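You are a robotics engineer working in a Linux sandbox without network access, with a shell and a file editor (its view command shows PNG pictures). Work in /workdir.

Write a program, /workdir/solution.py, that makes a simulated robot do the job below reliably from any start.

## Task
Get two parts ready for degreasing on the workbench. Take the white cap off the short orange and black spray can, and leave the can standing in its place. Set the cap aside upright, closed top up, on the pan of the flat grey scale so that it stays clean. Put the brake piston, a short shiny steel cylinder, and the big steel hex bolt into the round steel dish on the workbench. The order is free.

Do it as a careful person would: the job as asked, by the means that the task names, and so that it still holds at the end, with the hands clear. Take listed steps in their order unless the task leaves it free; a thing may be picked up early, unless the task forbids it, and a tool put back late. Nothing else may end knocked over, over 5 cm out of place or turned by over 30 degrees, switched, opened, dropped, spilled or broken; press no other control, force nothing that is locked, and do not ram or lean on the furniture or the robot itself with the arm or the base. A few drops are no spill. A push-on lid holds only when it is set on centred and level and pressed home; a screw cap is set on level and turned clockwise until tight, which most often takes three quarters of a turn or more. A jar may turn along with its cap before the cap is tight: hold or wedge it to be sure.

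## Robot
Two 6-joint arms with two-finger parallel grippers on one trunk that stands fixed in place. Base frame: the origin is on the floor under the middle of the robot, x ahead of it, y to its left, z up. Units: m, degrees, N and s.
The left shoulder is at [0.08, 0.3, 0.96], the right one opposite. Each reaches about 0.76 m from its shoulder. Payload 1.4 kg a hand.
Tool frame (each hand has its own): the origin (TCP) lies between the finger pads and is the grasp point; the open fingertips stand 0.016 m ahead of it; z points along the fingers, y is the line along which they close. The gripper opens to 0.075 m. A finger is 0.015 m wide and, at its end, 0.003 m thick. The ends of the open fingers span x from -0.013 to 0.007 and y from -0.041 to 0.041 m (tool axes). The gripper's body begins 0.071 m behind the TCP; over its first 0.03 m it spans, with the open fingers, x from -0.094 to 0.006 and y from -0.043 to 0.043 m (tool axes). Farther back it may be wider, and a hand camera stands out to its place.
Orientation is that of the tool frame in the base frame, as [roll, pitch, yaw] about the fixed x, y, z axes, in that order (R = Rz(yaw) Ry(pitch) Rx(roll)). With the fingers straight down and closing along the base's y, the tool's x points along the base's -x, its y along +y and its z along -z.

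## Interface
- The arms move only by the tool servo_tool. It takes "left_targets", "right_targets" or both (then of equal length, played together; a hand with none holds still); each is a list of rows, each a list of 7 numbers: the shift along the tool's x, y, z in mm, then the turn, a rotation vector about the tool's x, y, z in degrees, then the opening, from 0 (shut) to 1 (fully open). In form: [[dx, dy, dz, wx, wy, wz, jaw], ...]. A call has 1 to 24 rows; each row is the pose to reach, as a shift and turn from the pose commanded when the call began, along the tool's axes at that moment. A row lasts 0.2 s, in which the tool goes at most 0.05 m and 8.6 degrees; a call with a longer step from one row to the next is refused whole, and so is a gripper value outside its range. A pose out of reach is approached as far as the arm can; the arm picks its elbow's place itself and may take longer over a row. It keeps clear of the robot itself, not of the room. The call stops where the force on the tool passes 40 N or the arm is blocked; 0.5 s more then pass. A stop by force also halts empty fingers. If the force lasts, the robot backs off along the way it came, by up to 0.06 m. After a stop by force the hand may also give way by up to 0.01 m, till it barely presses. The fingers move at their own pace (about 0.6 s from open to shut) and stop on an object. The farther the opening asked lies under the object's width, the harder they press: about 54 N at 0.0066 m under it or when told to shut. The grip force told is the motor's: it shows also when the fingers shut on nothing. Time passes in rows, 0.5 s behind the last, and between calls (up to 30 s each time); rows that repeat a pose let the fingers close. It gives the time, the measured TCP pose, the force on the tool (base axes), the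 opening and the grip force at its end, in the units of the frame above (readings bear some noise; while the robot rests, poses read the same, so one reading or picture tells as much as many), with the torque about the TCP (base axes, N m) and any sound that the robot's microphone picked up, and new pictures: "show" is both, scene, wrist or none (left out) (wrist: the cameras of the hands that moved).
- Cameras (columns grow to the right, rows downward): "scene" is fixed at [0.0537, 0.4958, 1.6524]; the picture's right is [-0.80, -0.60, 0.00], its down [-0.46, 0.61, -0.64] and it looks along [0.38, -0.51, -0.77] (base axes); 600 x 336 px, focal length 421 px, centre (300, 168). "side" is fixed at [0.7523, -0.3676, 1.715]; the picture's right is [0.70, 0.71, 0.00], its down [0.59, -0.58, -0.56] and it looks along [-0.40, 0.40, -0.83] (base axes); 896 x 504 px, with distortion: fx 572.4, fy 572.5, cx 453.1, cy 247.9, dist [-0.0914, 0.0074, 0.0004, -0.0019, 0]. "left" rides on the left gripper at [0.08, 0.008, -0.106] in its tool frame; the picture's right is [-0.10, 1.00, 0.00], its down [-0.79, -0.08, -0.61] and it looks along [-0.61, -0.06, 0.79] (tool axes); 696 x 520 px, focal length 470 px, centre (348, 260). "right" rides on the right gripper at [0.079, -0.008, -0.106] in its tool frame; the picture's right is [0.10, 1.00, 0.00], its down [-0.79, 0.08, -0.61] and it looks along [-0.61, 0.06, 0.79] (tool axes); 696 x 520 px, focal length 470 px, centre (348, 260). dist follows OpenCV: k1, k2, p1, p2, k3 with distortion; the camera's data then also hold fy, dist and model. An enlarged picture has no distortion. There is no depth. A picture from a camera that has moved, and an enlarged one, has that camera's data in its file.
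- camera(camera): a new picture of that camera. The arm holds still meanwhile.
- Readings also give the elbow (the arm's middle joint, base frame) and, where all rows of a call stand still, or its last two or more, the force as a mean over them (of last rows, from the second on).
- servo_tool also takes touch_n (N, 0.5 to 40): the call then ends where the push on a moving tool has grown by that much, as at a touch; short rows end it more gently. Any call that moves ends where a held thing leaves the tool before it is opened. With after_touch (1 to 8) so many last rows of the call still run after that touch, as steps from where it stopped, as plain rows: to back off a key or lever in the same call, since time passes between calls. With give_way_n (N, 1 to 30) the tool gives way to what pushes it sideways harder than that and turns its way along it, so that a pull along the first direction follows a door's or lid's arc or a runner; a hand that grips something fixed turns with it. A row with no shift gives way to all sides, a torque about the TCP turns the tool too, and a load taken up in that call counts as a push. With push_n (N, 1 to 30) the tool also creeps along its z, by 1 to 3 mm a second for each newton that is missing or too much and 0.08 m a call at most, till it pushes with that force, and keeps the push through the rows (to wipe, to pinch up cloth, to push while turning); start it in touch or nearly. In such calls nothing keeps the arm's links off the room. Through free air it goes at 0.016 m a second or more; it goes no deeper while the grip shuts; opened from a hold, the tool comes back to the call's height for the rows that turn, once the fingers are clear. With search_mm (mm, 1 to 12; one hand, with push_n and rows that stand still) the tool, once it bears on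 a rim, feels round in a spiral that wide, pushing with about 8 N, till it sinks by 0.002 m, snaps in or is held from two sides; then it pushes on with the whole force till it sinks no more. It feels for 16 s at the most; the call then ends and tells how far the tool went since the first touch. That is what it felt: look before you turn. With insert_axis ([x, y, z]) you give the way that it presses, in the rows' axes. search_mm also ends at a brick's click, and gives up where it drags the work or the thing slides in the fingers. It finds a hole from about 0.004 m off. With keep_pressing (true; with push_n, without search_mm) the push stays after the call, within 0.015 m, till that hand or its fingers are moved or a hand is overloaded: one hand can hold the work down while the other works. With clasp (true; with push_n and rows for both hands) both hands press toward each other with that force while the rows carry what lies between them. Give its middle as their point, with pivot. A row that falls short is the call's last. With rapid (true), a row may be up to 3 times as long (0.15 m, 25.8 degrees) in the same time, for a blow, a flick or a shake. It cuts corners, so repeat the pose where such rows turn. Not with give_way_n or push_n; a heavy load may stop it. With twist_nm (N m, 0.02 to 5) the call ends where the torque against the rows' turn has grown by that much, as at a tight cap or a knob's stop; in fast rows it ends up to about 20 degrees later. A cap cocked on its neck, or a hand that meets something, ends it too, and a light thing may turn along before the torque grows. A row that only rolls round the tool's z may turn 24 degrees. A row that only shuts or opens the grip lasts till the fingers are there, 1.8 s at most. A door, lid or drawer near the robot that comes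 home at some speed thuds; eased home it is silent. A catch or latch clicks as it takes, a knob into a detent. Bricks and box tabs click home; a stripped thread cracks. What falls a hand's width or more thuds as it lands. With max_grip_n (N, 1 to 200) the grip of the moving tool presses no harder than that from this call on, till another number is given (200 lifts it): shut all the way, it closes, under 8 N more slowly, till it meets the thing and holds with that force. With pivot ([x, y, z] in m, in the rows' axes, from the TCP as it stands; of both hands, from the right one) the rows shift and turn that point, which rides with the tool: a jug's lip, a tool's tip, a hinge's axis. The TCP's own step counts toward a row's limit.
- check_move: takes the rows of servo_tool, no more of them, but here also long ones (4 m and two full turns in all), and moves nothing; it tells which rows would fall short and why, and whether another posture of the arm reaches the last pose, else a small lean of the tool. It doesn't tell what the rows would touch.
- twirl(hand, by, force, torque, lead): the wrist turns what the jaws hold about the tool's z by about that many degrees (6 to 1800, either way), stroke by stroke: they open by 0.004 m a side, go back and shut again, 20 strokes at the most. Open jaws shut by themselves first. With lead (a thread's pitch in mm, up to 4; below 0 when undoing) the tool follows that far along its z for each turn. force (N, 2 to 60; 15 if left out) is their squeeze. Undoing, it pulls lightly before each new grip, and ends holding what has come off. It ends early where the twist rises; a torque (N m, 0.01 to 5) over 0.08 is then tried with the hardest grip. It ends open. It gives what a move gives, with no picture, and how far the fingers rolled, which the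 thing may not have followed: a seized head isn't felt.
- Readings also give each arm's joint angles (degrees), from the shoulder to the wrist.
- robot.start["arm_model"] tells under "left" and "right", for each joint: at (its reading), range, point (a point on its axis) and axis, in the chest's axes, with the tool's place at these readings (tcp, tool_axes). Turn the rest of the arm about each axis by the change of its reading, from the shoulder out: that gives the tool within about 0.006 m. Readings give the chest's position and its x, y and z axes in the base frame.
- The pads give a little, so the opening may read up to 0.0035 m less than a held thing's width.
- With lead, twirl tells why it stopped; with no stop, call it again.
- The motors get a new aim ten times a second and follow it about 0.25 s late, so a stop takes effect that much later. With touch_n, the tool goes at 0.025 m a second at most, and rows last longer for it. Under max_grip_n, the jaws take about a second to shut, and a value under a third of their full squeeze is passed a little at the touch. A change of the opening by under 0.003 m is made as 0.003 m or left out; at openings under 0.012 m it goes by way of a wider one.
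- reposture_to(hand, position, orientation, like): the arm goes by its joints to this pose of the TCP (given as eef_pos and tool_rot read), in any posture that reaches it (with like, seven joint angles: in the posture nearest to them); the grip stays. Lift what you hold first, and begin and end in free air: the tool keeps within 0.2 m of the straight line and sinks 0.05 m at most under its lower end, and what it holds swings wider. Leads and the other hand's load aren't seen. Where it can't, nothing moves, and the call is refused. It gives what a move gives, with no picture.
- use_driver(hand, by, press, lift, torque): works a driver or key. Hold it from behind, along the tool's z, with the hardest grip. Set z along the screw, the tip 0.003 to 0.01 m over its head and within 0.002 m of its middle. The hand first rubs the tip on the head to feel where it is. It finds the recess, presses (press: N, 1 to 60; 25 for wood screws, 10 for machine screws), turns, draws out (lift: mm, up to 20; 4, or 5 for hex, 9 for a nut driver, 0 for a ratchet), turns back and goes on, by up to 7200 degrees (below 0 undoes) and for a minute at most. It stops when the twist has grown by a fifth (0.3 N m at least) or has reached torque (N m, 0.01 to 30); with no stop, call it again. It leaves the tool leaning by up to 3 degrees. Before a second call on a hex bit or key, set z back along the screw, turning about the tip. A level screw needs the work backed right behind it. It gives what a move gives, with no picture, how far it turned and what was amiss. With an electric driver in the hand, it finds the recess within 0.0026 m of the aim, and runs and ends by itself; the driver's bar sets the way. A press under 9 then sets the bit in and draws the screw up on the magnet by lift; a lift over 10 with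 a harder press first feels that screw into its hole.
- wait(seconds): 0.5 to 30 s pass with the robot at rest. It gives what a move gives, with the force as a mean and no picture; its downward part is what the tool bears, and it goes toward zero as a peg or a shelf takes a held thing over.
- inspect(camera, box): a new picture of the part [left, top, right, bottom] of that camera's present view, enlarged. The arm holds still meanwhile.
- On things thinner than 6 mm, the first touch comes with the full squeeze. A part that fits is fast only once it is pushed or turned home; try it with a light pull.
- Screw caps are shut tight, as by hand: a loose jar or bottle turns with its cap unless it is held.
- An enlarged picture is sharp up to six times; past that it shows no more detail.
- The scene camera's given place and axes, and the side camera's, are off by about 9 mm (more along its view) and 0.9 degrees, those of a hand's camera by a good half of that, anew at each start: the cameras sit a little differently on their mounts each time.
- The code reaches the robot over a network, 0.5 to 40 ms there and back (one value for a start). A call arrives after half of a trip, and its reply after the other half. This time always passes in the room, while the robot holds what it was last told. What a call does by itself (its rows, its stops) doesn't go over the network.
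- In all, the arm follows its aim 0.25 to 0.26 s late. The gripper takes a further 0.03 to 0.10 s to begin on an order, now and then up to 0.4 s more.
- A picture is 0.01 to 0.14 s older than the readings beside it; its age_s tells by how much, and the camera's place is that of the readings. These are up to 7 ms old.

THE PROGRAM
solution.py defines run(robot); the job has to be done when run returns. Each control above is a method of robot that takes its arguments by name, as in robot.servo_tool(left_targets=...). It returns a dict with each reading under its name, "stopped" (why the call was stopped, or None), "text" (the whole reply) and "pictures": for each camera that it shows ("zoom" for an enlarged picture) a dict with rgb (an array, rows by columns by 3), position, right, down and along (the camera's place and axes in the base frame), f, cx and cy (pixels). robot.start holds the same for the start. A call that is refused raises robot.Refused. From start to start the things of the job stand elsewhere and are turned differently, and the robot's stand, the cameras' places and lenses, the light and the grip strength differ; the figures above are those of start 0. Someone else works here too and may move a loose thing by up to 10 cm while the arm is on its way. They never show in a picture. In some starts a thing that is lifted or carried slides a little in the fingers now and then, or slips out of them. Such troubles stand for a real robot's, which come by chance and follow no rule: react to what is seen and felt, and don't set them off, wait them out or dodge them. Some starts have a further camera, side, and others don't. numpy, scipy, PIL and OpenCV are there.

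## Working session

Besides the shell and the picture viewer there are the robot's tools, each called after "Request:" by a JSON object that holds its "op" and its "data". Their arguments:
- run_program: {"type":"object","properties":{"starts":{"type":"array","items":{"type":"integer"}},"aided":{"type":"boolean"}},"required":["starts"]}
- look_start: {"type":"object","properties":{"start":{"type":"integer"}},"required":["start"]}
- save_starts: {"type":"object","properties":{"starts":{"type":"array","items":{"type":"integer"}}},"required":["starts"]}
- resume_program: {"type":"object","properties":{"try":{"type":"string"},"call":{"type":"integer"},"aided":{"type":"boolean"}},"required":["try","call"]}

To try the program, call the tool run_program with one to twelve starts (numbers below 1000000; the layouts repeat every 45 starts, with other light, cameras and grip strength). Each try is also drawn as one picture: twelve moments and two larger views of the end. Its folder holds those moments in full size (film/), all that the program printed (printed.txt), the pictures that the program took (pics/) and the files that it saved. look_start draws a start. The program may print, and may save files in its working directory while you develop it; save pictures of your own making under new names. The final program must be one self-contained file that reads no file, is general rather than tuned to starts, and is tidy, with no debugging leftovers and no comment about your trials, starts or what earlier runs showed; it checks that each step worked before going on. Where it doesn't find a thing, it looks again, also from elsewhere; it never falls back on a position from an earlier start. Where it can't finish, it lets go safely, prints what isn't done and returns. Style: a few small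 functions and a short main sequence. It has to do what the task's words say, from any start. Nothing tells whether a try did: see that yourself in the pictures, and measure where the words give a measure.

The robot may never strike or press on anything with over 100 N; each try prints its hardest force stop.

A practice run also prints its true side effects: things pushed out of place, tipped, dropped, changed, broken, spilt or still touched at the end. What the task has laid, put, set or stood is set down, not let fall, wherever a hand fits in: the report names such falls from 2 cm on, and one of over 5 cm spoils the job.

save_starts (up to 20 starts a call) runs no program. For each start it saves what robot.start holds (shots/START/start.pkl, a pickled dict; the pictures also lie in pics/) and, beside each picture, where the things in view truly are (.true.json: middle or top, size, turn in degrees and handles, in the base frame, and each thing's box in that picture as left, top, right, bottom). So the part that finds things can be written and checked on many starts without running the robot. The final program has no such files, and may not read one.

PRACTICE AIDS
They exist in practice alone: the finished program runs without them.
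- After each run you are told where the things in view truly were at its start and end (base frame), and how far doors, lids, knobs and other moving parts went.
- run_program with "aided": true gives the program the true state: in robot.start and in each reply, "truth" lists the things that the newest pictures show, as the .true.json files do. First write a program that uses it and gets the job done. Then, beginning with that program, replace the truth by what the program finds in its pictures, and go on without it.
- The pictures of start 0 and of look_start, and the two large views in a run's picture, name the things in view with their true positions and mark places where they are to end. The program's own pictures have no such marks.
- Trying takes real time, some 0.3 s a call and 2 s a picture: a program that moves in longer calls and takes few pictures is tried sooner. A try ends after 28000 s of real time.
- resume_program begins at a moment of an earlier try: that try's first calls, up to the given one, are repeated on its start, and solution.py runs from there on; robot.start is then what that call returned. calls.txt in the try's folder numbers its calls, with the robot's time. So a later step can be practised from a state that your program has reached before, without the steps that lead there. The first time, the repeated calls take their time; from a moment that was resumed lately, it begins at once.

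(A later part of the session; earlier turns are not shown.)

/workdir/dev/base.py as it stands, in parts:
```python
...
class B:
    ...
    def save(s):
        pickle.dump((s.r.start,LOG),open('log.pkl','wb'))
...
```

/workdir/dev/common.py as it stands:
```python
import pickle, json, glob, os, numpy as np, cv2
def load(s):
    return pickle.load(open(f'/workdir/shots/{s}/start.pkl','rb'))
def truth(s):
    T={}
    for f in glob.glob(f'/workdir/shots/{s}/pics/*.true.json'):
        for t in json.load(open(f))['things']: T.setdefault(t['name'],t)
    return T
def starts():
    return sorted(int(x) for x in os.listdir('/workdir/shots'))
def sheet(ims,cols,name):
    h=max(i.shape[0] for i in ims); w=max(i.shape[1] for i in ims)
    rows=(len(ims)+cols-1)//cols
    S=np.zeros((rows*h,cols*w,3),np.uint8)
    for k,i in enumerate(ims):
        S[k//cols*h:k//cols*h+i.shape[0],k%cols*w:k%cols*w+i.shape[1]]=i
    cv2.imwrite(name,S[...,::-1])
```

Request:
{"op": "run_program", "data": {"starts": [0,1,3,6], "aided": true}}

```text
start 0: the program ran to its end; ended at 47 s after 46 calls; force stops 0; side effects: none; picture: runs/004_start0/film.png
truly, at the start (base frame, m): small capped brake cleaner can middle [0.576, 0.115, 0.931], turned -48.0 degrees; lid middle [0.576, 0.115, 1.003], turned -48.0 degrees; scale pan top [0.52, 0.3, 0.883], turned -90.0 degrees; brake piston middle [0.46, 0.07, 0.865], turned -116.0 degrees; steel parts dish middle [0.436, -0.203, 0.871], turned -1.0 degrees; M10 hex bolt middle [0.633, -0.09, 0.858], turned -172.0 degrees; scale tare key middle [0.42, 0.247, 0.879], slid to -0.0 (shut 0.0, open 0.002); parts scale middle [0.495, 0.3, 0.866], turned -90.0 degrees; sponge middle [0.68, -0.255, 0.866]; copper paste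 tin middle [0.675, 0.21, 0.863], turned -90.0 degrees; brake cleaner can middle [0.67, 0.315, 0.996], turned -90.0 degrees; left workbench drawer middle [0.675, 0.339, 0.724], slid to 0.0 (shut 0.0, open 0.685); brake disc middle [0.72, -0.42, 0.852], turned -90.0 degrees; middle workbench drawer middle [0.675, -0.1, 0.724], slid to 0.0 (shut 0.0, open 0.685)
truly, at the end (base frame, m): small capped brake cleaner can middle [0.576, 0.115, 0.931], turned -48.0 degrees; lid middle [0.576, 0.115, 1.003], turned -48.0 degrees; scale pan top [0.52, 0.3, 0.883], turned -90.0 degrees; brake piston middle [0.46, 0.07, 0.865], turned -116.0 degrees; steel parts dish middle [0.436, -0.203, 0.871], turned -1.0 degrees; M10 hex bolt middle [0.633, -0.09, 0.858], turned -172.0 degrees; scale tare key middle [0.42, 0.247, 0.879], slid to -0.0 (shut 0.0, open 0.002); parts scale middle [0.495, 0.3, 0.866], turned -90.0 degrees; brake cleaner can middle [0.67, 0.315, 0.996], turned -90.0 degrees; bench can spray button middle [0.67, 0.315, 1.153], slid to -0.0 (shut 0.0, open 0.003)
truly, parts that move: scale tare key slides from 0 (shut) to 2 (open) mm: -0 at the start, -0 to -0 on the way, -0 at the end; left workbench drawer slides from 0 (shut) to 685 (open) mm: 0 at the start, 0 to 0 on the way, 0 at the end; middle workbench drawer slides from 0 (shut) to 685 (open) mm: 0 at the start, 0 to 0 on the way, 0 at the end; bench can spray button slides from 0 (shut) to 3 (open) mm: -0 at the start, -0 to -0 on the way, -0 at the end; bronze bush slides from 0 (shut) to 26 (open) mm: 0 at the start, 0 to 0 on the way, 0 at the end
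eg [-0.4 -0.7 -0.2] None [-10.3, -3.9, -7.2] 0.0749 0.1 14.5 []
21 right err mm [ 0.5  1.3 -4.5] deg [-0.2  1.   0. ] None [9.3, 4.2, 5.0] 0.0749 0.0 15.7 []
22 right err mm [ 1.   1.  -1.8] deg [0.2 0.1 0.1] None [6.3, 2.9, 4.1] 0.0749 0.1 16.8 []
23 right err mm [-2.9 -0.4  4.1] deg [ 0.4 -0.8  0.1] None [-7.4, -3.0, -7.0] 0.0749 0.2 18.1 []
24 right err mm [ 0.8 -0.9 -1.2] deg [-0.3  0.8 -0. ] None [5.1, 2.0, 1.8] 0.0749 0.1 19.5 []
25 right err mm [ 2.  -0.4  0.9] deg [-0.2 -0.1 -0.1] None [5.7, 1.4, 2.7] 0.0749 0.0 20.6 []
26 right err mm [-1.7  0.4 -3.3] deg [ 0.2 -0.7  0.3] None [-4.2, 1.8, -5.0] 0.0749 0.0 21.7 []
27 right err mm [ 0.1 -1.1  1.5] deg [ 0.1 -0.  -0.1] None [-2.6, 0.3, -1.8] 0.0 40.2 23.1 []
28 right err mm [ 0.5 -0.5  1. ] deg [-0.   0.2 -0. ] None [-1.3, -0.5, -1.2] 0.0378 0.0 24.4 []
29 right err mm [ 3.9 -0.7  1.5] deg [-0.2 -0.3 -0.1] None [0.8, -2.4, 0.4] 0.0749 0.1 25.3 []
30 left err mm [-2.1 -0.2  2.8] deg [0.1 0.  0.1] None [-3.7, -0.5, -4.2] 0.0749 0.0 26.2 []
31 left err mm [1.6 0.4 0.8] deg [-0.1 -0.1  0.6] None [2.3, -1.3, 1.9] 0.0749 0.1 27.6 []
32 left err mm [ 0.9  1.6 -1.1] deg [0.1 0.1 0.1] None [-0.6, 3.0, -1.4] 0.0749 0.1 28.8 []
33 left err mm [-1.2  1.9  0.8] deg [-0.1 -0.4 -0.5] None [-4.2, 4.5, -4.6] 0.0749 0.1 29.9 []
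34 left err mm [-1.2 -5.9  0.7] deg [ 0.3  0.2 -0.5] None [4.0, 0.1, 2.7] 0.0749 0.1 31.3 []
35 left err mm [ 0.2  2.1 -0.2] deg [-0.1 -0.3  0.5] None [-1.7, -0.2, -0.5] 0.0749 0.1 32.7 []
36 left err mm [-0.9  1.7 -0.9] deg [-0.3  0.5 -0.3] None [-4.1, 2.5, -5.1] 0.0749 0.0 34.6 []
37 left err mm [-0.3  0.4  1.7] deg [ 0.4 -0.6  0.6] None [-8.8, 2.8, -6.4] 0.0749 0.1 35.8 []
38 left err mm [-0.5 -3.6 -4. ] deg [ 0.1  0.9 -0.3] None [5.9, -1.0, 3.5] 0.0749 0.0 37.1 []
39 left err mm [3.8 0.9 0. ] deg [-0.   0.3  0.2] None [5.2, -2.1, 3.6] 0.0749 0.0 38.2 []
40 left err mm [-2.5  1.4  2.1] deg [-0.5 -1.1 -0. ] None [-4.6, 2.2, -4.9] 0.0749 0.1 39.3 []
41 left err mm [-1.1 -0.9 -0.9] deg [ 0.3  1.  -0.4] None [0.2, -1.2, 0.7] 0.0749 0.1 40.7 []
42 left err mm [2.6 0.7 0.3] deg [ 0.2 -0.3 -0. ] None [4.0, -0.9, 2.0] 0.0749 0.0 42.0 []
43 left err mm [-1.9 -1.1 -4. ] deg [-0.  -0.3 -0.1] None [-3.7, -1.5, -5.4] 0.0749 0.0 43.1 []
44 left err mm [0.3 0.5 1.5] deg [-0.1 -0.   0.3] None [-2.1, -1.1, -1.4] 0.0 36.6 44.5 []
45 left err mm [0.3 0.8 1.5] deg [-0.1 -0.   0.3] None [0.2, -0.1, 0.1] 0.0378 0.2 45.8 []
46 left err mm [2.4 1.3 2.8] deg [ 0.1 -0.3 -0.2] None [0.0, -1.5, 1.4] 0.0749 0.0 46.7 []

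start 1: the program ran to its end; ended at 46 s after 46 calls; force stops 0; side effects: none; picture: runs/004_start1/film.png
truly, at the start (base frame, m): small capped brake cleaner can middle [0.601, -0.002, 0.931], turned -83.0 degrees; lid middle [0.601, -0.002, 1.003], turned -83.0 degrees; scale pan top [0.52, 0.2, 0.883], turned -90.0 degrees; brake piston middle [0.401, -0.083, 0.865], turned -83.0 degrees; steel parts dish middle [0.46, -0.225, 0.871], turned -90.0 degrees; M10 hex bolt middle [0.663, -0.135, 0.858], turned -124.0 degrees; scale tare key middle [0.42, 0.147, 0.879], slid to -0.0 (shut 0.0, open 0.002); parts scale middle [0.495, 0.2, 0.866], turned -90.0 degrees; sponge middle [0.68, -0.355, 0.866]; brake cleaner can middle [0.67, 0.215, 0.996], turned -90.0 degrees; left workbench drawer middle [0.675, 0.239, 0.724], slid to 0.0 (shut 0.0, open 0.685); middle workbench drawer middle [0.675, -0.2, 0.724], slid to 0.0 (shut 0.0, open 0.685); copper paste tin middle [0.675, 0.11, 0.863], turned -90.0 degrees
truly, at the end (base frame, m): small capped brake cleaner can middle [0.601, -0.002, 0.931], turned -83.0 degrees; lid middle [0.601, -0.002, 1.003], turned -83.0 degrees; scale pan top [0.52, 0.2, 0.883], turned -90.0 degrees; brake piston middle [0.401, -0.083, 0.865], turned -83.0 degrees; steel parts dish middle [0.46, -0.225, 0.871], turned -90.0 degrees; M10 hex bolt middle [0.663, -0.135, 0.858], turned -124.0 degrees; scale tare key middle [0.42, 0.147, 0.879], slid to -0.0 (shut 0.0, open 0.002); parts scale middle [0.495, 0.2, 0.866], turned -90.0 degrees; brake cleaner can middle [0.67, 0.215, 0.996], turned -90.0 degrees; bench can spray button middle [0.67, 0.215, 1.153], slid to -0.0 (shut 0.0, open 0.003)
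truly, parts that move: scale tare key slides from 0 (shut) to 2 (open) mm: -0 at the start, -0 to -0 on the way, -0 at the end; left workbench drawer slides from 0 (shut) to 685 (open) mm: 0 at the start, 0 to 0 on the way, 0 at the end; middle workbench drawer slides from 0 (shut) to 685 (open) mm: 0 at the start, 0 to 0 on the way, 0 at the end; bench can spray button slides from 0 (shut) to 3 (open) mm: -0 at the start, -0 to -0 on the way, -0 at the end; bronze bush slides from 0 (shut) to 26 (open) mm: 0 at the start, 0 to 0 on the way, 0 at the end
3  1. ] deg [-0.3 -0.3 -0.3] None [-7.8, -2.2, -6.5] 0.0749 0.0 14.5 []
21 right err mm [ 0.7 -0.  -1.8] deg [-0.2  0.7  0.1] None [6.5, 2.3, 4.1] 0.0749 0.0 15.6 []
22 right err mm [ 1.3  0.9 -0.5] deg [0.  0.1 0.2] None [3.9, 1.0, 3.5] 0.0749 0.0 16.8 []
23 right err mm [-1.8 -0.4  2.9] deg [ 0.4 -1.   0.4] None [-6.4, -2.3, -5.2] 0.0749 0.0 17.9 []
24 right err mm [ 0.6  1.4 -1.3] deg [-0.2  1.   0.2] None [5.4, 1.1, 2.6] 0.0749 0.2 19.2 []
25 right err mm [0.6 0.9 1.4] deg [ 0.1  0.  -0.4] None [2.6, 1.0, 1.1] 0.0749 0.0 20.6 []
26 right err mm [-3.5 -1.6 -2.1] deg [-0.2 -0.6  0.1] None [-4.5, 1.4, -4.3] 0.0749 0.1 21.7 []
27 right err mm [ 0.2 -0.7  0. ] deg [-0.1  0.  -0.1] None [-2.8, 1.2, -2.9] 0.0 41.4 23.0 []
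28 right err mm [0.4 0.4 0. ] deg [ 0.3 -0.  -0. ] None [-1.6, -0.2, -1.7] 0.038 0.0 24.4 []
29 right err mm [ 2.3 -0.9  2.9] deg [ 0.  -0.3  0.2] None [1.8, -0.7, 2.7] 0.0749 0.0 25.3 []
30 left err mm [-4.5  0.6  0.9] deg [-0.2 -0.   0. ] None [-4.3, 0.1, -4.5] 0.0749 0.0 26.2 []
31 left err mm [ 1.5  0.6 -0.5] deg [0.3 0.2 0.2] None [-4.3, 4.0, -5.1] 0.0749 0.0 27.4 []
32 left err mm [0.5 0.4 0.8] deg [-0.1 -0.1 -0. ] None [-1.4, 2.2, -2.4] 0.0749 0.1 28.6 []
33 left err mm [-0.  -0.5  1.1] deg [-0.2 -0.1  0.1] None [-5.6, 4.1, -5.6] 0.0749 0.0 29.7 []
34 left err mm [ 0.  -1.7 -0.4] deg [ 0.2 -0.2 -0.3] None [1.5, -0.6, 0.9] 0.0749 0.0 31.1 []
35 left err mm [ 0.  -0.1 -0.1] deg [-0.1 -0.3  0.2] None [-3.5, 0.4, -2.9] 0.0749 0.1 32.4 []
36 left err mm [0.4 0.6 0.8] deg [-0.4  0.3 -0.2] None [-5.6, 3.2, -5.0] 0.0749 0.0 34.3 []
37 left err mm [ 0.6 -1.   1.1] deg [ 0.2 -0.5  0.2] None [-7.8, 2.3, -6.5] 0.0749 0.0 35.5 []
38 left err mm [ 0.5 -1.6 -7.8] deg [0.5 1.4 0.1] None [-2.8, 1.6, -3.3] 0.0749 0.3 36.7 []
39 left err mm [1.1 0.2 1.6] deg [-0.1 -0.4 -0.2] None [6.0, -2.1, 5.8] 0.0749 0.0 37.8 []
40 left err mm [-2.3  1.7  3.3] deg [-0.2 -0.9 -0.2] None [-6.5, 1.6, -5.8] 0.0749 0.0 38.9 []
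41 left err mm [ 1.1 -0.2 -2.3] deg [0.2 0.9 0.1] None [4.5, -1.8, 2.1] 0.0749 0.1 40.3 []
42 left err mm [-0.  -0.3  2. ] deg [-0.2 -0.2  0.1] None [3.7, -0.6, 2.3] 0.0749 0.0 41.4 []
43 left err mm [-2.1 -0.2 -2. ] deg [-0.1 -0.4 -0.1] None [-2.8, -2.5, -2.5] 0.0749 0.2 42.6 []
44 left err mm [ 0.3 -0.1  0.5] deg [ 0.1  0.1 -0.1] None [-2.2, -1.2, -1.6] 0.0 42.1 43.9 []
45 left err mm [0.3 0.1 0.6] deg [0.1 0.1 0. ] None [-0.6, -0.4, -1.1] 0.038 0.1 45.2 []
46 left err mm [3.4 0.1 1.4] deg [-0.  -0.7 -0. ] None [2.5, -0.5, 3.3] 0.0749 0.1 46.1 []

start 3: the program ran to its end; ended at 48 s after 46 calls; force stops 0; side effects: none; picture: runs/004_start3/film.png
truly, at the start (base frame, m): small capped brake cleaner can middle [0.6, -0.024, 0.931], turned 122.0 degrees; lid middle [0.6, -0.024, 1.003], turned 122.0 degrees; scale pan top [0.52, 0.25, 0.883], turned -90.0 degrees; brake piston middle [0.394, 0.023, 0.865], turned 83.0 degrees; steel parts dish middle [0.52, -0.265, 0.871], turned -1.0 degrees; M10 hex bolt middle [0.649, -0.207, 0.858], turned -84.0 degrees; scale tare key middle [0.42, 0.197, 0.879], slid to -0.0 (shut 0.0, open 0.002); parts scale middle [0.495, 0.25, 0.866], turned -90.0 degrees; sponge middle [0.68, -0.305, 0.866]; middle workbench drawer middle [0.675, -0.15, 0.724], slid to 0.0 (shut 0.0, open 0.685); brake disc middle [0.72, -0.47, 0.852], turned -90.0 degrees; brake cleaner can middle [0.67, 0.265, 0.996], turned -90.0 degrees; wire brush middle [0.775, -0.21, 0.87], turned -90.0 degrees; copper paste tin middle [0.675, 0.16, 0.863], turned -90.0 degrees; left workbench drawer middle [0.675, 0.289, 0.724], slid to 0.0 (shut 0.0, open 0.685)
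truly, at the end (base frame, m): small capped brake cleaner can middle [0.6, -0.024, 0.931], turned 122.0 degrees; lid middle [0.6, -0.024, 1.003], turned 122.0 degrees; scale pan top [0.52, 0.25, 0.883], turned -90.0 degrees; brake piston middle [0.394, 0.023, 0.865], turned 83.0 degrees; steel parts dish middle [0.52, -0.265, 0.871], turned -1.0 degrees; M10 hex bolt middle [0.649, -0.207, 0.858], turned -84.0 degrees; scale tare key middle [0.42, 0.197, 0.879], slid to -0.0 (shut 0.0, open 0.002); parts scale middle [0.495, 0.25, 0.866], turned -90.0 degrees; brake cleaner can middle [0.67, 0.265, 0.996], turned -90.0 degrees; bench can spray button middle [0.67, 0.265, 1.153], slid to -0.0 (shut 0.0, open 0.003)
truly, parts that move: scale tare key slides from 0 (shut) to 2 (open) mm: -0 at the start, -0 to -0 on the way, -0 at the end; middle workbench drawer slides from 0 (shut) to 685 (open) mm: 0 at the start, 0 to 0 on the way, 0 at the end; left workbench drawer slides from 0 (shut) to 685 (open) mm: 0 at the start, 0 to 0 on the way, 0 at the end; bench can spray button slides from 0 (shut) to 3 (open) mm: -0 at the start, -0 to -0 on the way, -0 at the end; bronze bush slides from 0 (shut) to 26 (open) mm: 0 at the start, 0 to 0 on the way, 0 at the end
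m [-1.1  0.6  4. ] deg [ 0.  -0.8 -0.6] None [-10.0, -3.7, -7.8] 0.075 0.0 15.5 []
21 right err mm [-1.5 -0.  -1.3] deg [-0.2  0.7  0. ] None [-7.7, -2.8, -3.8] 0.075 0.1 16.6 []
22 right err mm [ 0.8 -0.2 -4.6] deg [-0.2  0.1  0.2] None [5.5, 1.9, 4.0] 0.075 0.1 17.8 []
23 right err mm [-0.1 -0.6  4.7] deg [ 0.4 -0.8  0.2] None [-6.7, -1.8, -6.0] 0.075 0.0 19.0 []
24 right err mm [ 1.   1.6 -1.2] deg [0.  0.9 0. ] None [7.4, 1.7, 3.9] 0.075 0.1 20.3 []
25 right err mm [-1.3  0.8  0.6] deg [ 0.1  0.1 -0.1] None [4.8, 1.9, 2.8] 0.075 0.0 21.7 []
26 right err mm [-1.9  2.1 -2. ] deg [ 0.1 -0.6  0.2] None [-3.7, 1.6, -4.4] 0.075 0.1 22.9 []
27 right err mm [ 1.1 -1.5  0.3] deg [-0.2  0.1 -0.2] None [-2.9, 0.7, -3.1] 0.0 39.4 24.2 []
28 right err mm [ 1.  -0.7  0.2] deg [-0.2  0.1 -0.1] None [0.6, 0.1, 1.5] 0.0381 0.0 25.6 []
29 right err mm [ 3.2 -1.   3.1] deg [ 0.1 -0.6 -0.2] None [3.7, 0.6, 3.7] 0.075 0.1 26.6 []
30 left err mm [-6.6 -0.6  3. ] deg [ 0.3  0.4 -0. ] None [-2.6, 0.1, -2.1] 0.075 0.0 27.5 []
31 left err mm [ 1.7  2.8 -1.2] deg [-0.   0.2 -0.1] None [-2.8, 2.8, -2.5] 0.075 0.1 28.7 []
32 left err mm [ 1.3 -1.4 -0.7] deg [-0.2 -0.2 -0.4] None [-1.7, 3.3, -3.2] 0.075 0.1 29.9 []
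33 left err mm [ 1.3 -1.9  3.4] deg [-0.3 -0.4  0.3] None [-6.1, 2.8, -5.5] 0.075 0.1 31.0 []
34 left err mm [ 0.6  2.1 -1.9] deg [0.7 0.3 0.7] None [-2.8, 0.3, -3.3] 0.075 0.0 32.4 []
35 left err mm [0.3 0.  0.8] deg [-0.  -0.4  0. ] None [-1.8, -0.1, -2.3] 0.075 0.0 33.8 []
36 left err mm [0.5 0.9 0.6] deg [-0.6  0.3 -0.5] None [1.7, -0.1, 1.2] 0.075 0.1 35.8 []
37 left err mm [-1.  -1.1  1.5] deg [ 0.3 -0.2  0.1] None [-9.8, 2.4, -6.7] 0.075 0.0 37.0 []
38 left err mm [ 1.1 -2.6 -5.7] deg [ 0.2  0.5 -0.1] None [8.5, -4.9, 5.4] 0.075 0.1 38.2 []
39 left err mm [3.3 0.7 4.5] deg [-0.2 -0.6 -0. ] None [4.6, -1.6, 4.2] 0.075 0.0 39.3 []
40 left err mm [-4.2  1.5  0.6] deg [ 0.1 -0.  -0.1] None [-8.3, 3.0, -7.0] 0.075 0.1 40.5 []
41 left err mm [ 3.5 -0.7 -2.7] deg [0.1 0.3 0.2] None [6.2, -1.8, 3.4] 0.075 0.1 41.9 []
42 left err mm [-0.6 -0.4  2.7] deg [-0.2 -0.1 -0.2] None [5.5, -1.1, 3.2] 0.075 0.1 43.0 []
43 left err mm [-4.4  0.3 -1.3] deg [-0.1 -0.2  0.4] None [-4.0, -2.5, -4.6] 0.075 0.1 44.2 []
44 left err mm [ 0.3  0.3 -0.6] deg [0.1 0.4 0. ] None [-2.8, -0.5, -2.9] 0.0 39.5 45.6 []
45 left err mm [ 0.6  0.4 -0.6] deg [ 0.1  0.3 -0.2] None [0.5, -0.6, -0.3] 0.0381 0.1 46.9 []
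46 left err mm [2.3 0.6 1.3] deg [ 0.1 -1.  -0.2] None [0.5, 0.1, 2.8] 0.075 0.0 47.9 []

start 6: the program ran to its end; ended at 46 s after 46 calls; force stops 0; side effects: none; picture: runs/004_start6/film.png
truly, at the start (base frame, m): small capped brake cleaner can middle [0.479, 0.067, 0.931], turned 55.0 degrees; lid middle [0.479, 0.067, 1.003], turned 55.0 degrees; scale pan top [0.47, 0.25, 0.883], turned -90.0 degrees; brake piston middle [0.337, -0.116, 0.865], turned -75.0 degrees; steel parts dish middle [0.48, -0.264, 0.871], turned 129.0 degrees; M10 hex bolt middle [0.629, -0.131, 0.858], turned 113.0 degrees; scale tare key middle [0.37, 0.197, 0.879], slid to -0.0 (shut 0.0, open 0.002); parts scale middle [0.445, 0.25, 0.866], turned -90.0 degrees; sponge middle [0.63, -0.305, 0.866]; brake cleaner can middle [0.62, 0.265, 0.996], turned -90.0 degrees; copper paste tin middle [0.625, 0.16, 0.863], turned -90.0 degrees; left workbench drawer middle [0.625, 0.289, 0.724], slid to 0.0 (shut 0.0, open 0.685); middle workbench drawer middle [0.625, -0.15, 0.724], slid to 0.0 (shut 0.0, open 0.685); brake disc middle [0.67, -0.47, 0.852], turned -90.0 degrees; bench can spray button middle [0.62, 0.265, 1.153], slid to -0.0 (shut 0.0, open 0.003); wire brush middle [0.725, -0.21, 0.87], turned -90.0 degrees
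truly, at the end (base frame, m): small capped brake cleaner can middle [0.479, 0.067, 0.931], turned 55.0 degrees; lid middle [0.479, 0.067, 1.003], turned 55.0 degrees; scale pan top [0.47, 0.25, 0.883], turned -90.0 degrees; brake piston middle [0.337, -0.116, 0.865], turned -75.0 degrees; steel parts dish middle [0.48, -0.264, 0.871], turned 129.0 degrees; M10 hex bolt middle [0.629, -0.131, 0.858], turned 113.0 degrees; scale tare key middle [0.37, 0.197, 0.879], slid to -0.0 (shut 0.0, open 0.002); parts scale middle [0.445, 0.25, 0.866], turned -90.0 degrees; brake cleaner can middle [0.62, 0.265, 0.996], turned -90.0 degrees; bench can spray button middle [0.62, 0.265, 1.153], slid to -0.0 (shut 0.0, open 0.003); sponge middle [0.63, -0.305, 0.866]; copper paste tin middle [0.625, 0.16, 0.863], turned -90.0 degrees
truly, parts that move: scale tare key slides from 0 (shut) to 2 (open) mm: -0 at the start, -0 to -0 on the way, -0 at the end; left workbench drawer slides from 0 (shut) to 685 (open) mm: 0 at the start, 0 to 0 on the way, 0 at the end; middle workbench drawer slides from 0 (shut) to 685 (open) mm: 0 at the start, 0 to 0 on the way, 0 at the end; bench can spray button slides from 0 (shut) to 3 (open) mm: -0 at the start, -0 to -0 on the way, -0 at the end; bronze bush slides from 0 (shut) to 26 (open) mm: 0 at the start, 0 to 0 on the way, 0 at the end
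 -0.7 -0.4] None [-9.1, -2.2, -6.1] 0.0751 0.0 14.3 []
21 right err mm [-0.9  2.1 -5.3] deg [-0.4  1.3 -0. ] None [-1.7, -0.5, -2.1] 0.0751 0.0 15.5 []
22 right err mm [0.1 1.3 0.2] deg [ 0.2 -0.5  0. ] None [3.9, 1.4, 2.9] 0.0751 0.2 16.6 []
23 right err mm [-0.8 -2.1  1.5] deg [ 0.4 -0.7  0.3] None [-9.7, -1.4, -7.0] 0.0751 0.0 17.8 []
24 right err mm [ 2.   0.4 -1.2] deg [-0.2  0.8  0.2] None [0.5, 1.7, 0.1] 0.0751 0.0 19.3 []
25 right err mm [0.7 0.1 1.6] deg [ 0.  -0.2  0. ] None [2.6, 0.8, 2.3] 0.0751 0.0 20.4 []
26 right err mm [-2.3  1.6 -2.2] deg [-0.  -0.4 -0.3] None [-3.2, 1.4, -2.8] 0.0751 0.0 21.6 []
27 right err mm [ 0.5 -0.5  0.8] deg [-0.2 -0.1  0. ] None [-2.1, 0.4, -2.2] 0.0 40.6 22.9 []
28 right err mm [-0.3 -0.7  0.2] deg [0.1 0.3 0. ] None [-2.3, 0.2, -2.6] 0.038 0.1 24.2 []
29 right err mm [ 4.4 -0.3  3.5] deg [ 0.1 -0.5  0.1] None [1.8, -0.2, 2.8] 0.0751 0.0 25.2 []
30 left err mm [-4.8  1.6  0.2] deg [ 0.2  0.1 -0. ] None [-5.3, -0.3, -4.3] 0.0751 0.1 26.1 []
31 left err mm [ 1.6 -0.9  0.6] deg [-0.2  0.3 -0.1] None [2.0, 1.1, 0.5] 0.0751 0.0 27.3 []
32 left err mm [ 2.9 -2.5  0.8] deg [-0.2 -0.4  0.1] None [-1.4, 2.8, -1.7] 0.0751 0.1 28.5 []
33 left err mm [-2.2  1.6  0.1] deg [0.1 0.  0.1] None [-6.0, 5.4, -6.1] 0.0751 0.1 29.7 []
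34 left err mm [-2.1 -2.2  0.4] deg [ 0.1 -0.3 -0.1] None [-7.2, 2.4, -6.0] 0.0751 0.1 31.0 []
35 left err mm [ 2.4 -0.1 -0.2] deg [ 0.1 -0.1  0.1] None [-5.4, 0.1, -5.0] 0.0751 0.0 32.4 []
36 left err mm [ 3.   2.1 -1.9] deg [-0.4  0.3 -0. ] None [4.2, -0.7, 1.5] 0.0751 0.1 34.3 []
37 left err mm [-1.9  1.   4.6] deg [ 0.3 -0.3  0.5] None [-10.5, 3.2, -6.8] 0.0751 0.0 35.4 []
38 left err mm [ -1.1  -3.4 -10.2] deg [ 0.2  1.1 -0.2] None [-0.3, 0.7, -1.3] 0.0751 0.0 36.6 []
39 left err mm [ 5.2 -2.9  5.5] deg [-0.7 -0.9 -0.5] None [4.4, -2.2, 3.4] 0.0751 0.0 37.7 []
40 left err mm [-4.8  3.6  1.1] deg [ 0.1 -0.1 -0.1] None [-7.5, 2.1, -6.7] 0.0751 0.1 38.9 []
41 left err mm [ 3.7  0.7 -2.4] deg [0.3 0.8 0. ] None [4.6, -2.7, 3.5] 0.0751 0.1 40.2 []
42 left err mm [-1.7  1.6  1.1] deg [ 0.2 -0.3  0.5] None [4.2, -1.7, 2.0] 0.0751 0.0 41.3 []
43 left err mm [-2.6  1.  -2.8] deg [-0.2  0.  -0.2] None [-4.9, -1.3, -4.8] 0.0751 0.0 42.5 []
44 left err mm [0.3 0.  1.9] deg [-0.2 -0.3 -0.4] None [-2.5, 0.6, -1.9] 0.0 39.0 43.8 []
45 left err mm [ 0.4 -0.6  0.9] deg [0.1 0.2 0. ] None [-2.5, 0.8, -0.4] 0.038 0.1 45.1 []
46 left err mm [ 4.4 -1.7 -0.8] deg [ 0.  -0.4  0.2] None [2.7, 0.5, 3.0] 0.0751 0.0 46.0 []
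```

```bash
cd /workdir/dev; cat >> common.py <<'E'
def log(run):
    return pickle.load(open(f'/workdir/runs/{run}/log.pkl','rb'))
def pics(run):
    s,L=log(run); out=[]
    for i,(t,r) in enumerate(L):
        for k,p in r.get('pictures',{}).items(): out.append((i+1,k,p,r))
    return s,out
def small(im,f): return cv2.resize(im,None,fx=f,fy=f,interpolation=cv2.INTER_AREA)
E
python3 -c "
from common import *
s,P=pics('004_start1')
ims=[small(p['rgb'][::-1,::-1],.6) for i,k,p,r in P if k=='right']
sheet(ims,4,'a.png')
"; du -sh ../runs; df -h /workdir | tail -1
```

```text
314M	../runs
/dev/vda        252G  1.9G   80G   3% /
```

View /workdir/dev/a.png

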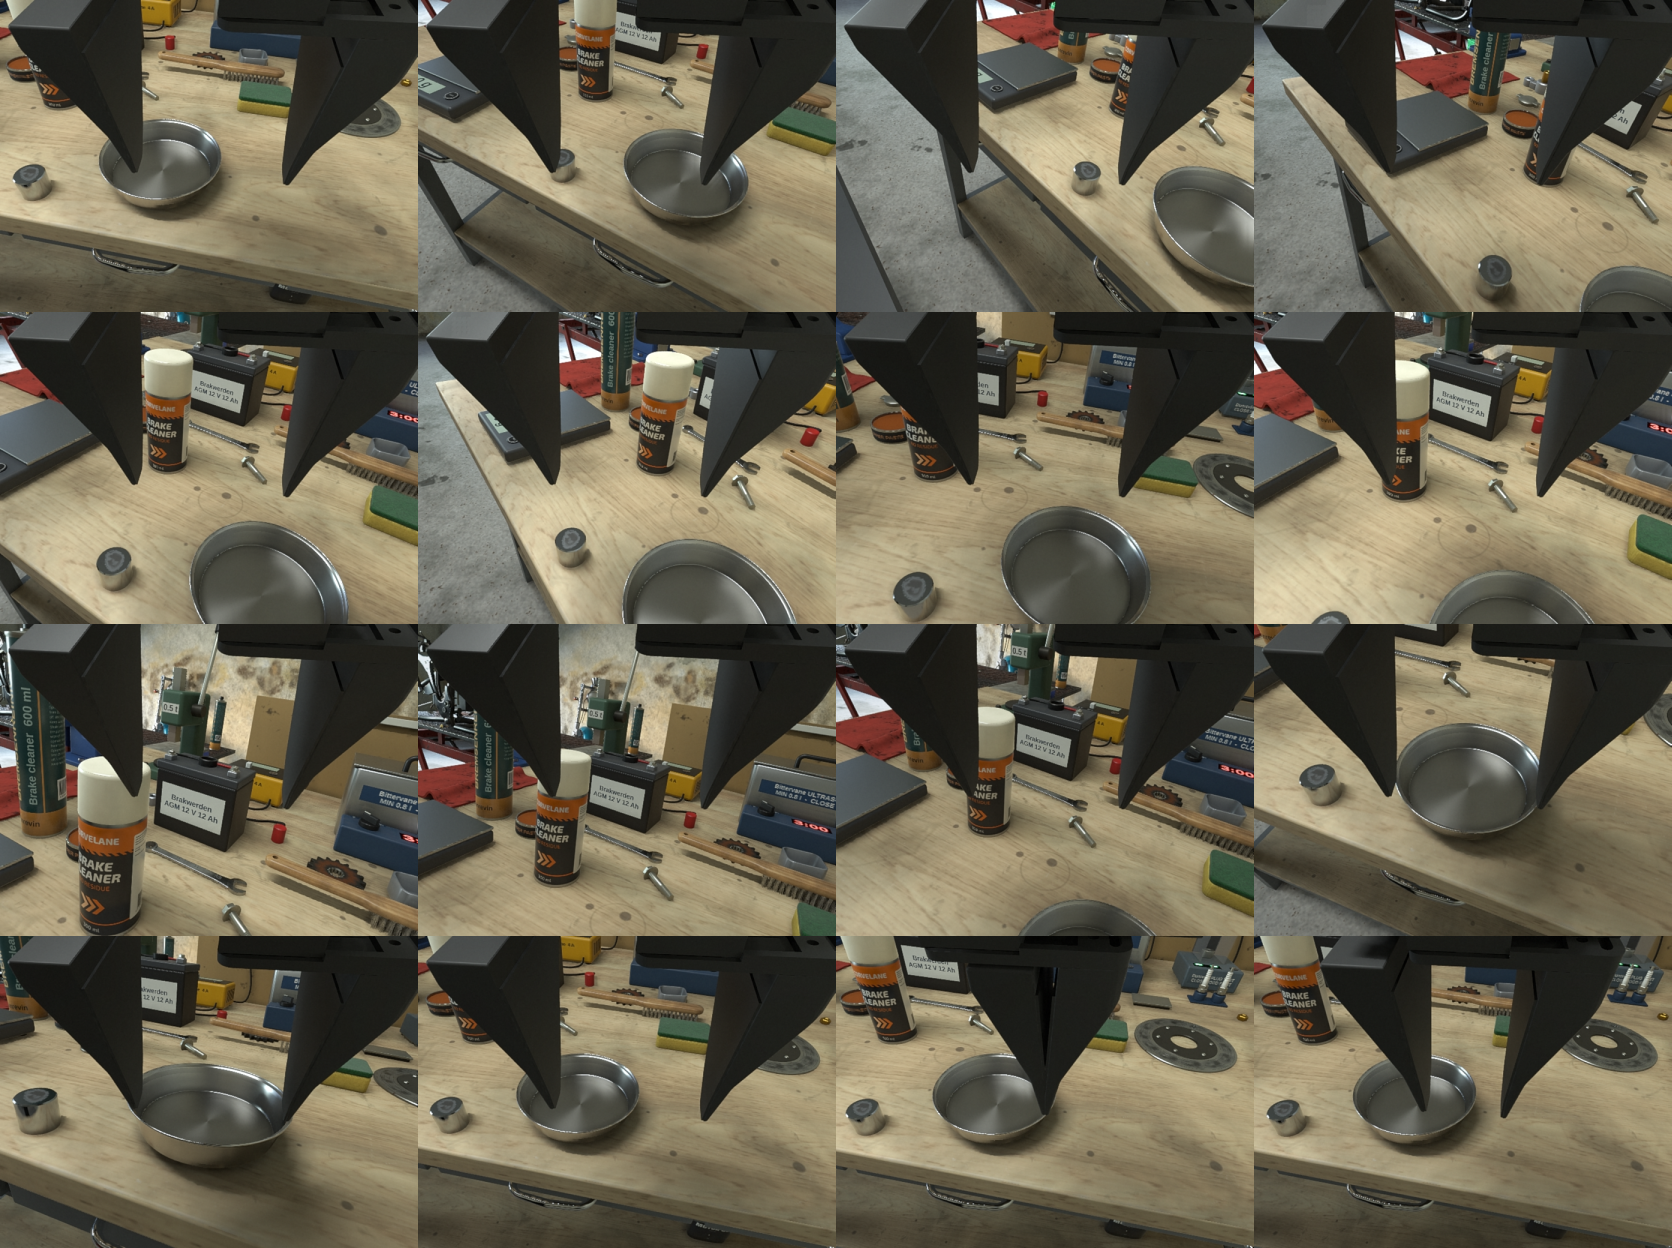

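```bash
cd /workdir/dev; cat > reg.py <<'E'
from common import *
from scipy.spatial.transform import Rotation as Rot
from scipy.optimize import least_squares
Z=.85
class Cam:
    def __init__(s,p):
        s.rgb=p['rgb']; s.p=np.array(p['position'],float); R=np.array([p['right'],p['down'],p['along']],float).T
        s.R=Rot.from_matrix(R).as_matrix(); s.K=np.array([[p['f'],0,p['cx']-.5],[0,p.get('fy',p['f']),p['cy']-.5],[0,0,1]])
        if 'dist' in p: s.rgb=cv2.undistort(s.rgb,s.K,np.array(p['dist'],float))
    def proj(s,P):
        q=(np.asarray(P)-s.p)@s.R@s.K.T; return q[...,:2]/q[...,2:]
    def ray(s,uv):
        uv=np.asarray(uv,float); return np.concatenate([uv,np.ones(uv.shape[:-1]+(1,))],-1)@np.linalg.inv(s.K).T@s.R.T
    def hit(s,uv,z=Z):
        d=s.ray(uv); return s.p+d*((z-s.p[2])/d[...,2:])
X0,Y0,S=.25,-.55,.001; W,H=1100,650
def top(c,img=None,z=Z):
    A=np.array([[0,S,X0-c.p[0]],[S,0,Y0-c.p[1]],[0,0,z-c.p[2]]]); M=c.K@c.R.T@A
    out=cv2.warpPerspective(c.rgb if img is None else img,M,(W,H),flags=cv2.WARP_INVERSE_MAP|cv2.INTER_LINEAR)
    out[(M[2,0]*np.arange(W)[None]+M[2,1]*np.arange(H)[:,None]+M[2,2])<.02]=0
    return out
def world(uv): 
    uv=np.asarray(uv,float); return np.stack([X0+S*uv[...,1],Y0+S*uv[...,0],np.full(uv.shape[:-1],Z)],-1)
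def grain(t):
    g=np.log(t.astype(np.float32).mean(2)+8)
    b=cv2.GaussianBlur(g,(0,0),1.)-cv2.GaussianBlur(g,(0,0),4)
    return b/np.sqrt(cv2.GaussianBlur(b*b,(0,0),6)+1e-5)
if __name__=='__main__':
    s,P=pics('004_start1')
    ims=[]
    for i,k,p,r in P:
        if i in(5,7,11,17,20,34):
            t=top(Cam(p)); ims+=[small(t,.7),small(cv2.cvtColor(np.uint8(np.clip(128+50*grain(t),0,255)),cv2.COLOR_GRAY2RGB),.7)]
    sheet(ims[:8],2,'a.png')
E
python3 reg.py
```

```text
(no output)
```

View /workdir/dev/a.png

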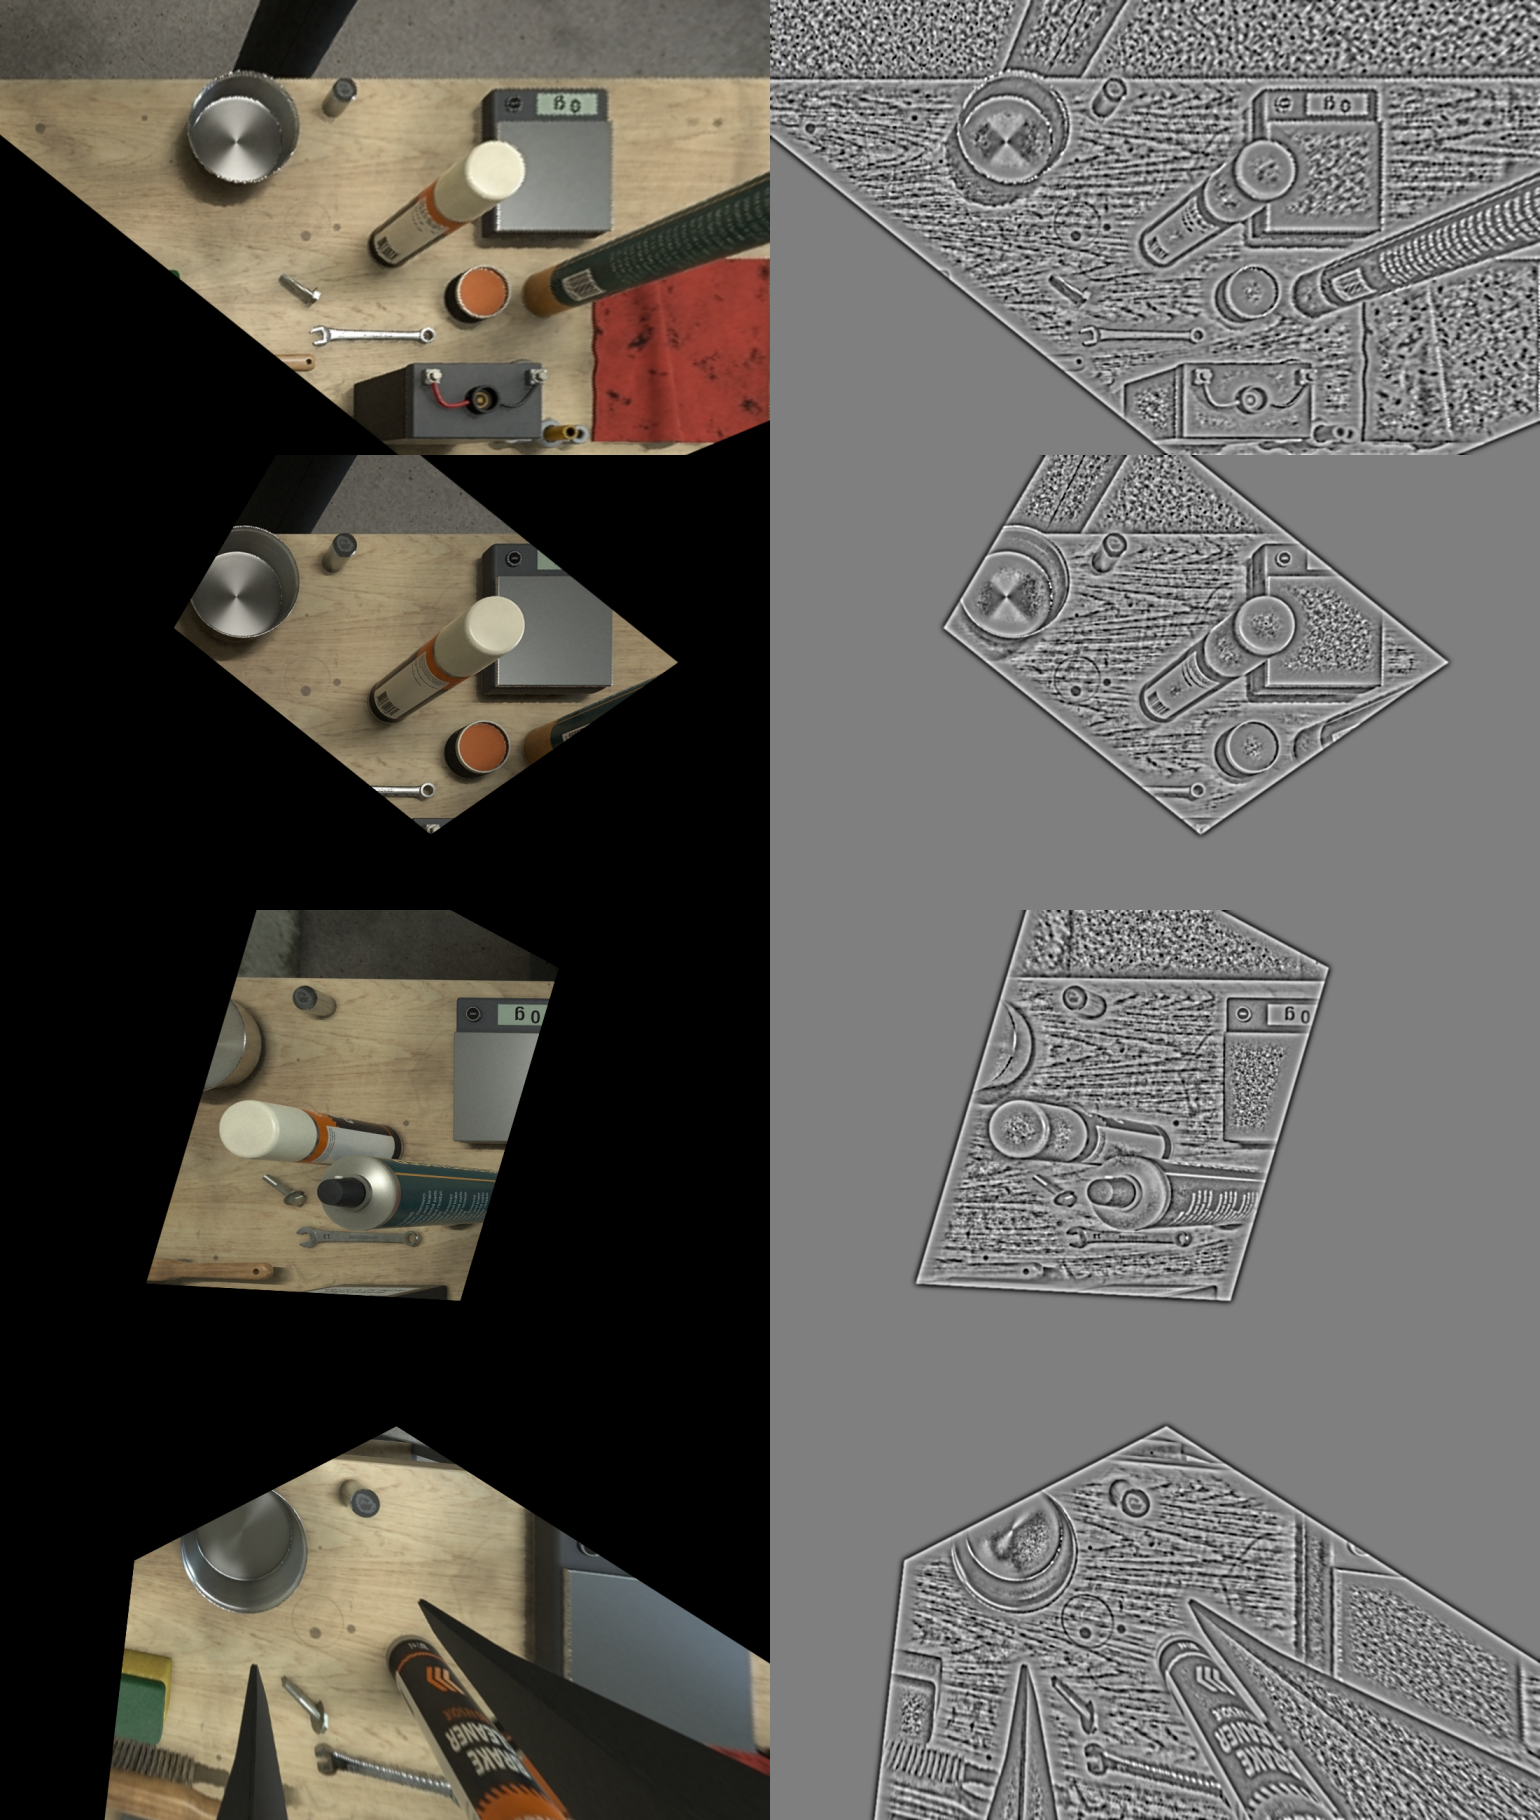

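```bash
cd /workdir/dev; cat >> reg.py <<'E'
def matches(G,ok,M,reach,half=20,stride=24,thr=.35):
    A,B,Q=[],[],[]
    good=cv2.boxFilter(ok.astype(np.float32),-1,(2*half+1,2*half+1),borderType=cv2.BORDER_CONSTANT)>.8
    G=G*ok
    for v in range(half,G.shape[0]-half,stride):
        for u in range(half,G.shape[1]-half,stride):
            if not good[v,u]: continue
            v0,u0=max(0,v-half-reach),max(0,u-half-reach)
            c=cv2.matchTemplate(M[v0:v+half+reach+1,u0:u+half+reach+1],G[v-half:v+half+1,u-half:u+half+1],cv2.TM_CCORR)/(2*half+1)**2
            _,m,_,(x,y)=cv2.minMaxLoc(c)
            if m<thr or not(0<x<c.shape[1]-1 and 0<y<c.shape[0]-1): continue
            dx=(c[y,x-1]-c[y,x+1])/2/(c[y,x-1]+c[y,x+1]-2*m); dy=(c[y-1,x]-c[y+1,x])/2/(c[y-1,x]+c[y+1,x]-2*m)
            A.append((u,v));B.append((u0+half+x+dx,v0+half+y+dy));Q.append(m)
    return np.array(A,np.float32),np.array(B,np.float32),np.array(Q)
def wood(t):
    f=cv2.GaussianBlur(t.astype(np.float32),(0,0),1.5)+4
    a=np.log(f[...,0]/f[...,1]); b=np.log(f[...,1]/f[...,2])
    m=(a>-.02)&(a<.38)&(b>.1)&(b<.6)&(f[...,1]>35)&(f[...,0]<256)
    return cv2.erode(m.astype(np.uint8),np.ones((5,5)))>0
def register(c,M,sp=.02,sr=.06,first=50,verbose=False):
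    p0,R0=c.p.copy(),c.R.copy(); n=0
    for reach,thr in((first,.22),(10,.2),(4,.2)):
        t=top(c); ok=wood(t)
        yy,xx=np.mgrid[:H,:W]; ok&=np.hypot(X0+S*yy-c.p[0],Y0+S*xx-c.p[1])<2.5*(c.p[2]-Z)
        A,B,Q=matches(grain(t),ok,M,reach,thr=thr)
        if len(A)<6: return 0,0
        Hm,inl=cv2.findHomography(A,B,cv2.RANSAC,4 if reach>10 else 2,maxIters=4000)
        if Hm is None: return 0,0
        inl=inl.ravel()>0; uv=c.proj(world(A[inl])); P=world(B[inl])
        def res(x):
            c.p=p0+x[:3]; c.R=Rot.from_rotvec(x[3:]).as_matrix()@R0
            return np.r_[((c.hit(uv)-P)[:,:2]/.0005).ravel(),x[:3]/sp,x[3:]/sr]
        r=least_squares(res,np.zeros(6),loss='soft_l1',x_scale=.01); e=res(r.x)
        if verbose: print(reach,len(A),inl.sum(),np.median(Q[inl]),np.sqrt(np.mean(e[:-6]**2))*.5)
    return int(inl.sum()),np.sqrt(np.mean(e[:-6]**2))*.5
E
cat > mkmap.py <<'E'
from reg import *
def off(s): return np.r_[np.array(truth(s)['scale pan']['top'][:2])-[.52,.3],0]
cams=[]
for s in range(30):
    d=load(s)
    for k in('side','scene'):
        c=Cam(d['pictures'][k]); c.p-=off(s); c.p0=c.p.copy(); c.R0=c.R.copy(); c.name=(s,k); cams.append(c)
def add(c,N,D):
    t=top(c); ok=wood(t); w=(c.K[0,0]/600)**2
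    N+=grain(t)*ok*w; D+=ok*w
N=np.zeros((H,W),np.float32);D=N.copy(); add(cams[0],N,D)
def norm(N,D):
    M=N/(D+.3); return M/np.sqrt(cv2.GaussianBlur(M*M,(0,0),8)+.02)
for it in range(3):
    N2=np.zeros((H,W),np.float32);D2=N2.copy(); good=[]
    for c in cams:
        n,e=register(c,norm(N,D),sp=.01,sr=.015,first=50 if it==0 or not c.n>30 else 25); c.n=n
        if n>30:
            good.append(c)
            if it==0: add(c,N,D)
        else: c.p=c.p0.copy();c.R=c.R0.copy()
    # gauge: similarity in the plane
    def res(x):
        T=Rot.from_rotvec([0,0,x[2]]).as_matrix(); o=np.array([.55,0,Z]); out=[]
        for c in good:
            out+=[((T@(c.p-o))*(1+x[3])+o+[x[0],x[1],0]-c.p0)/.006,Rot.from_matrix(T@c.R@c.R0.T).as_rotvec()/.009]
        return np.concatenate(out)
    x=least_squares(res,np.zeros(4)).x; e=res(x).reshape(-1,6)
    print(it,len(good),np.median([c.n for c in good]),x,e.std(0)*[6,6,6,.52,.52,.52],e.mean(0))
    T=Rot.from_rotvec([0,0,x[2]]).as_matrix(); o=np.array([.55,0,Z])
    for c in good:
        c.p=(T@(c.p-o))*(1+x[3])+o+[x[0],x[1],0]; c.R=T@c.R; add(c,N2,D2)
    N,D=N2,D2
np.save('map.npy',norm(N,D)); cv2.imwrite('a.png',np.uint8(np.clip(128+50*norm(N,D),0,255)))
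pickle.dump({c.name:(c.p+off(c.name[0]),c.R,c.n) for c in cams},open('fixedcams.pkl','wb'))
E
time python3 mkmap.py
```

```text
0 60 397.0 [ 0.00387528 -0.00615007 -0.00039489  0.00163145] [5.42305138 4.50099968 6.3501681  0.4879885  0.43537587 0.43039545] [-5.99219655e-12 -1.07049184e-12  1.15639402e-02  7.11969991e-02
 -3.32953668e-01 -2.19469617e-02]
1 60 418.5 [ 3.52914308e-05  8.01550992e-05  8.44796479e-05 -6.93771704e-05] [5.35043094 4.48082866 6.36497192 0.48707905 0.43421216 0.43004638] [ 2.46819694e-13  2.71595339e-12  1.98541987e-02  8.20144072e-02
 -3.35647562e-01 -1.19966535e-02]
2 60 420.5 [-7.80947052e-05  4.37897630e-05  4.02358255e-05 -9.83929103e-06] [5.33071287 4.47194549 6.39107902 0.48721832 0.43568563 0.42985423] [ 9.69989505e-12  4.76803782e-13  2.27335779e-02  9.01210151e-02
 -3.25467273e-01 -6.17716771e-03]
real	2m21.784s
user	2m22.885s
sys	0m2.638s
```

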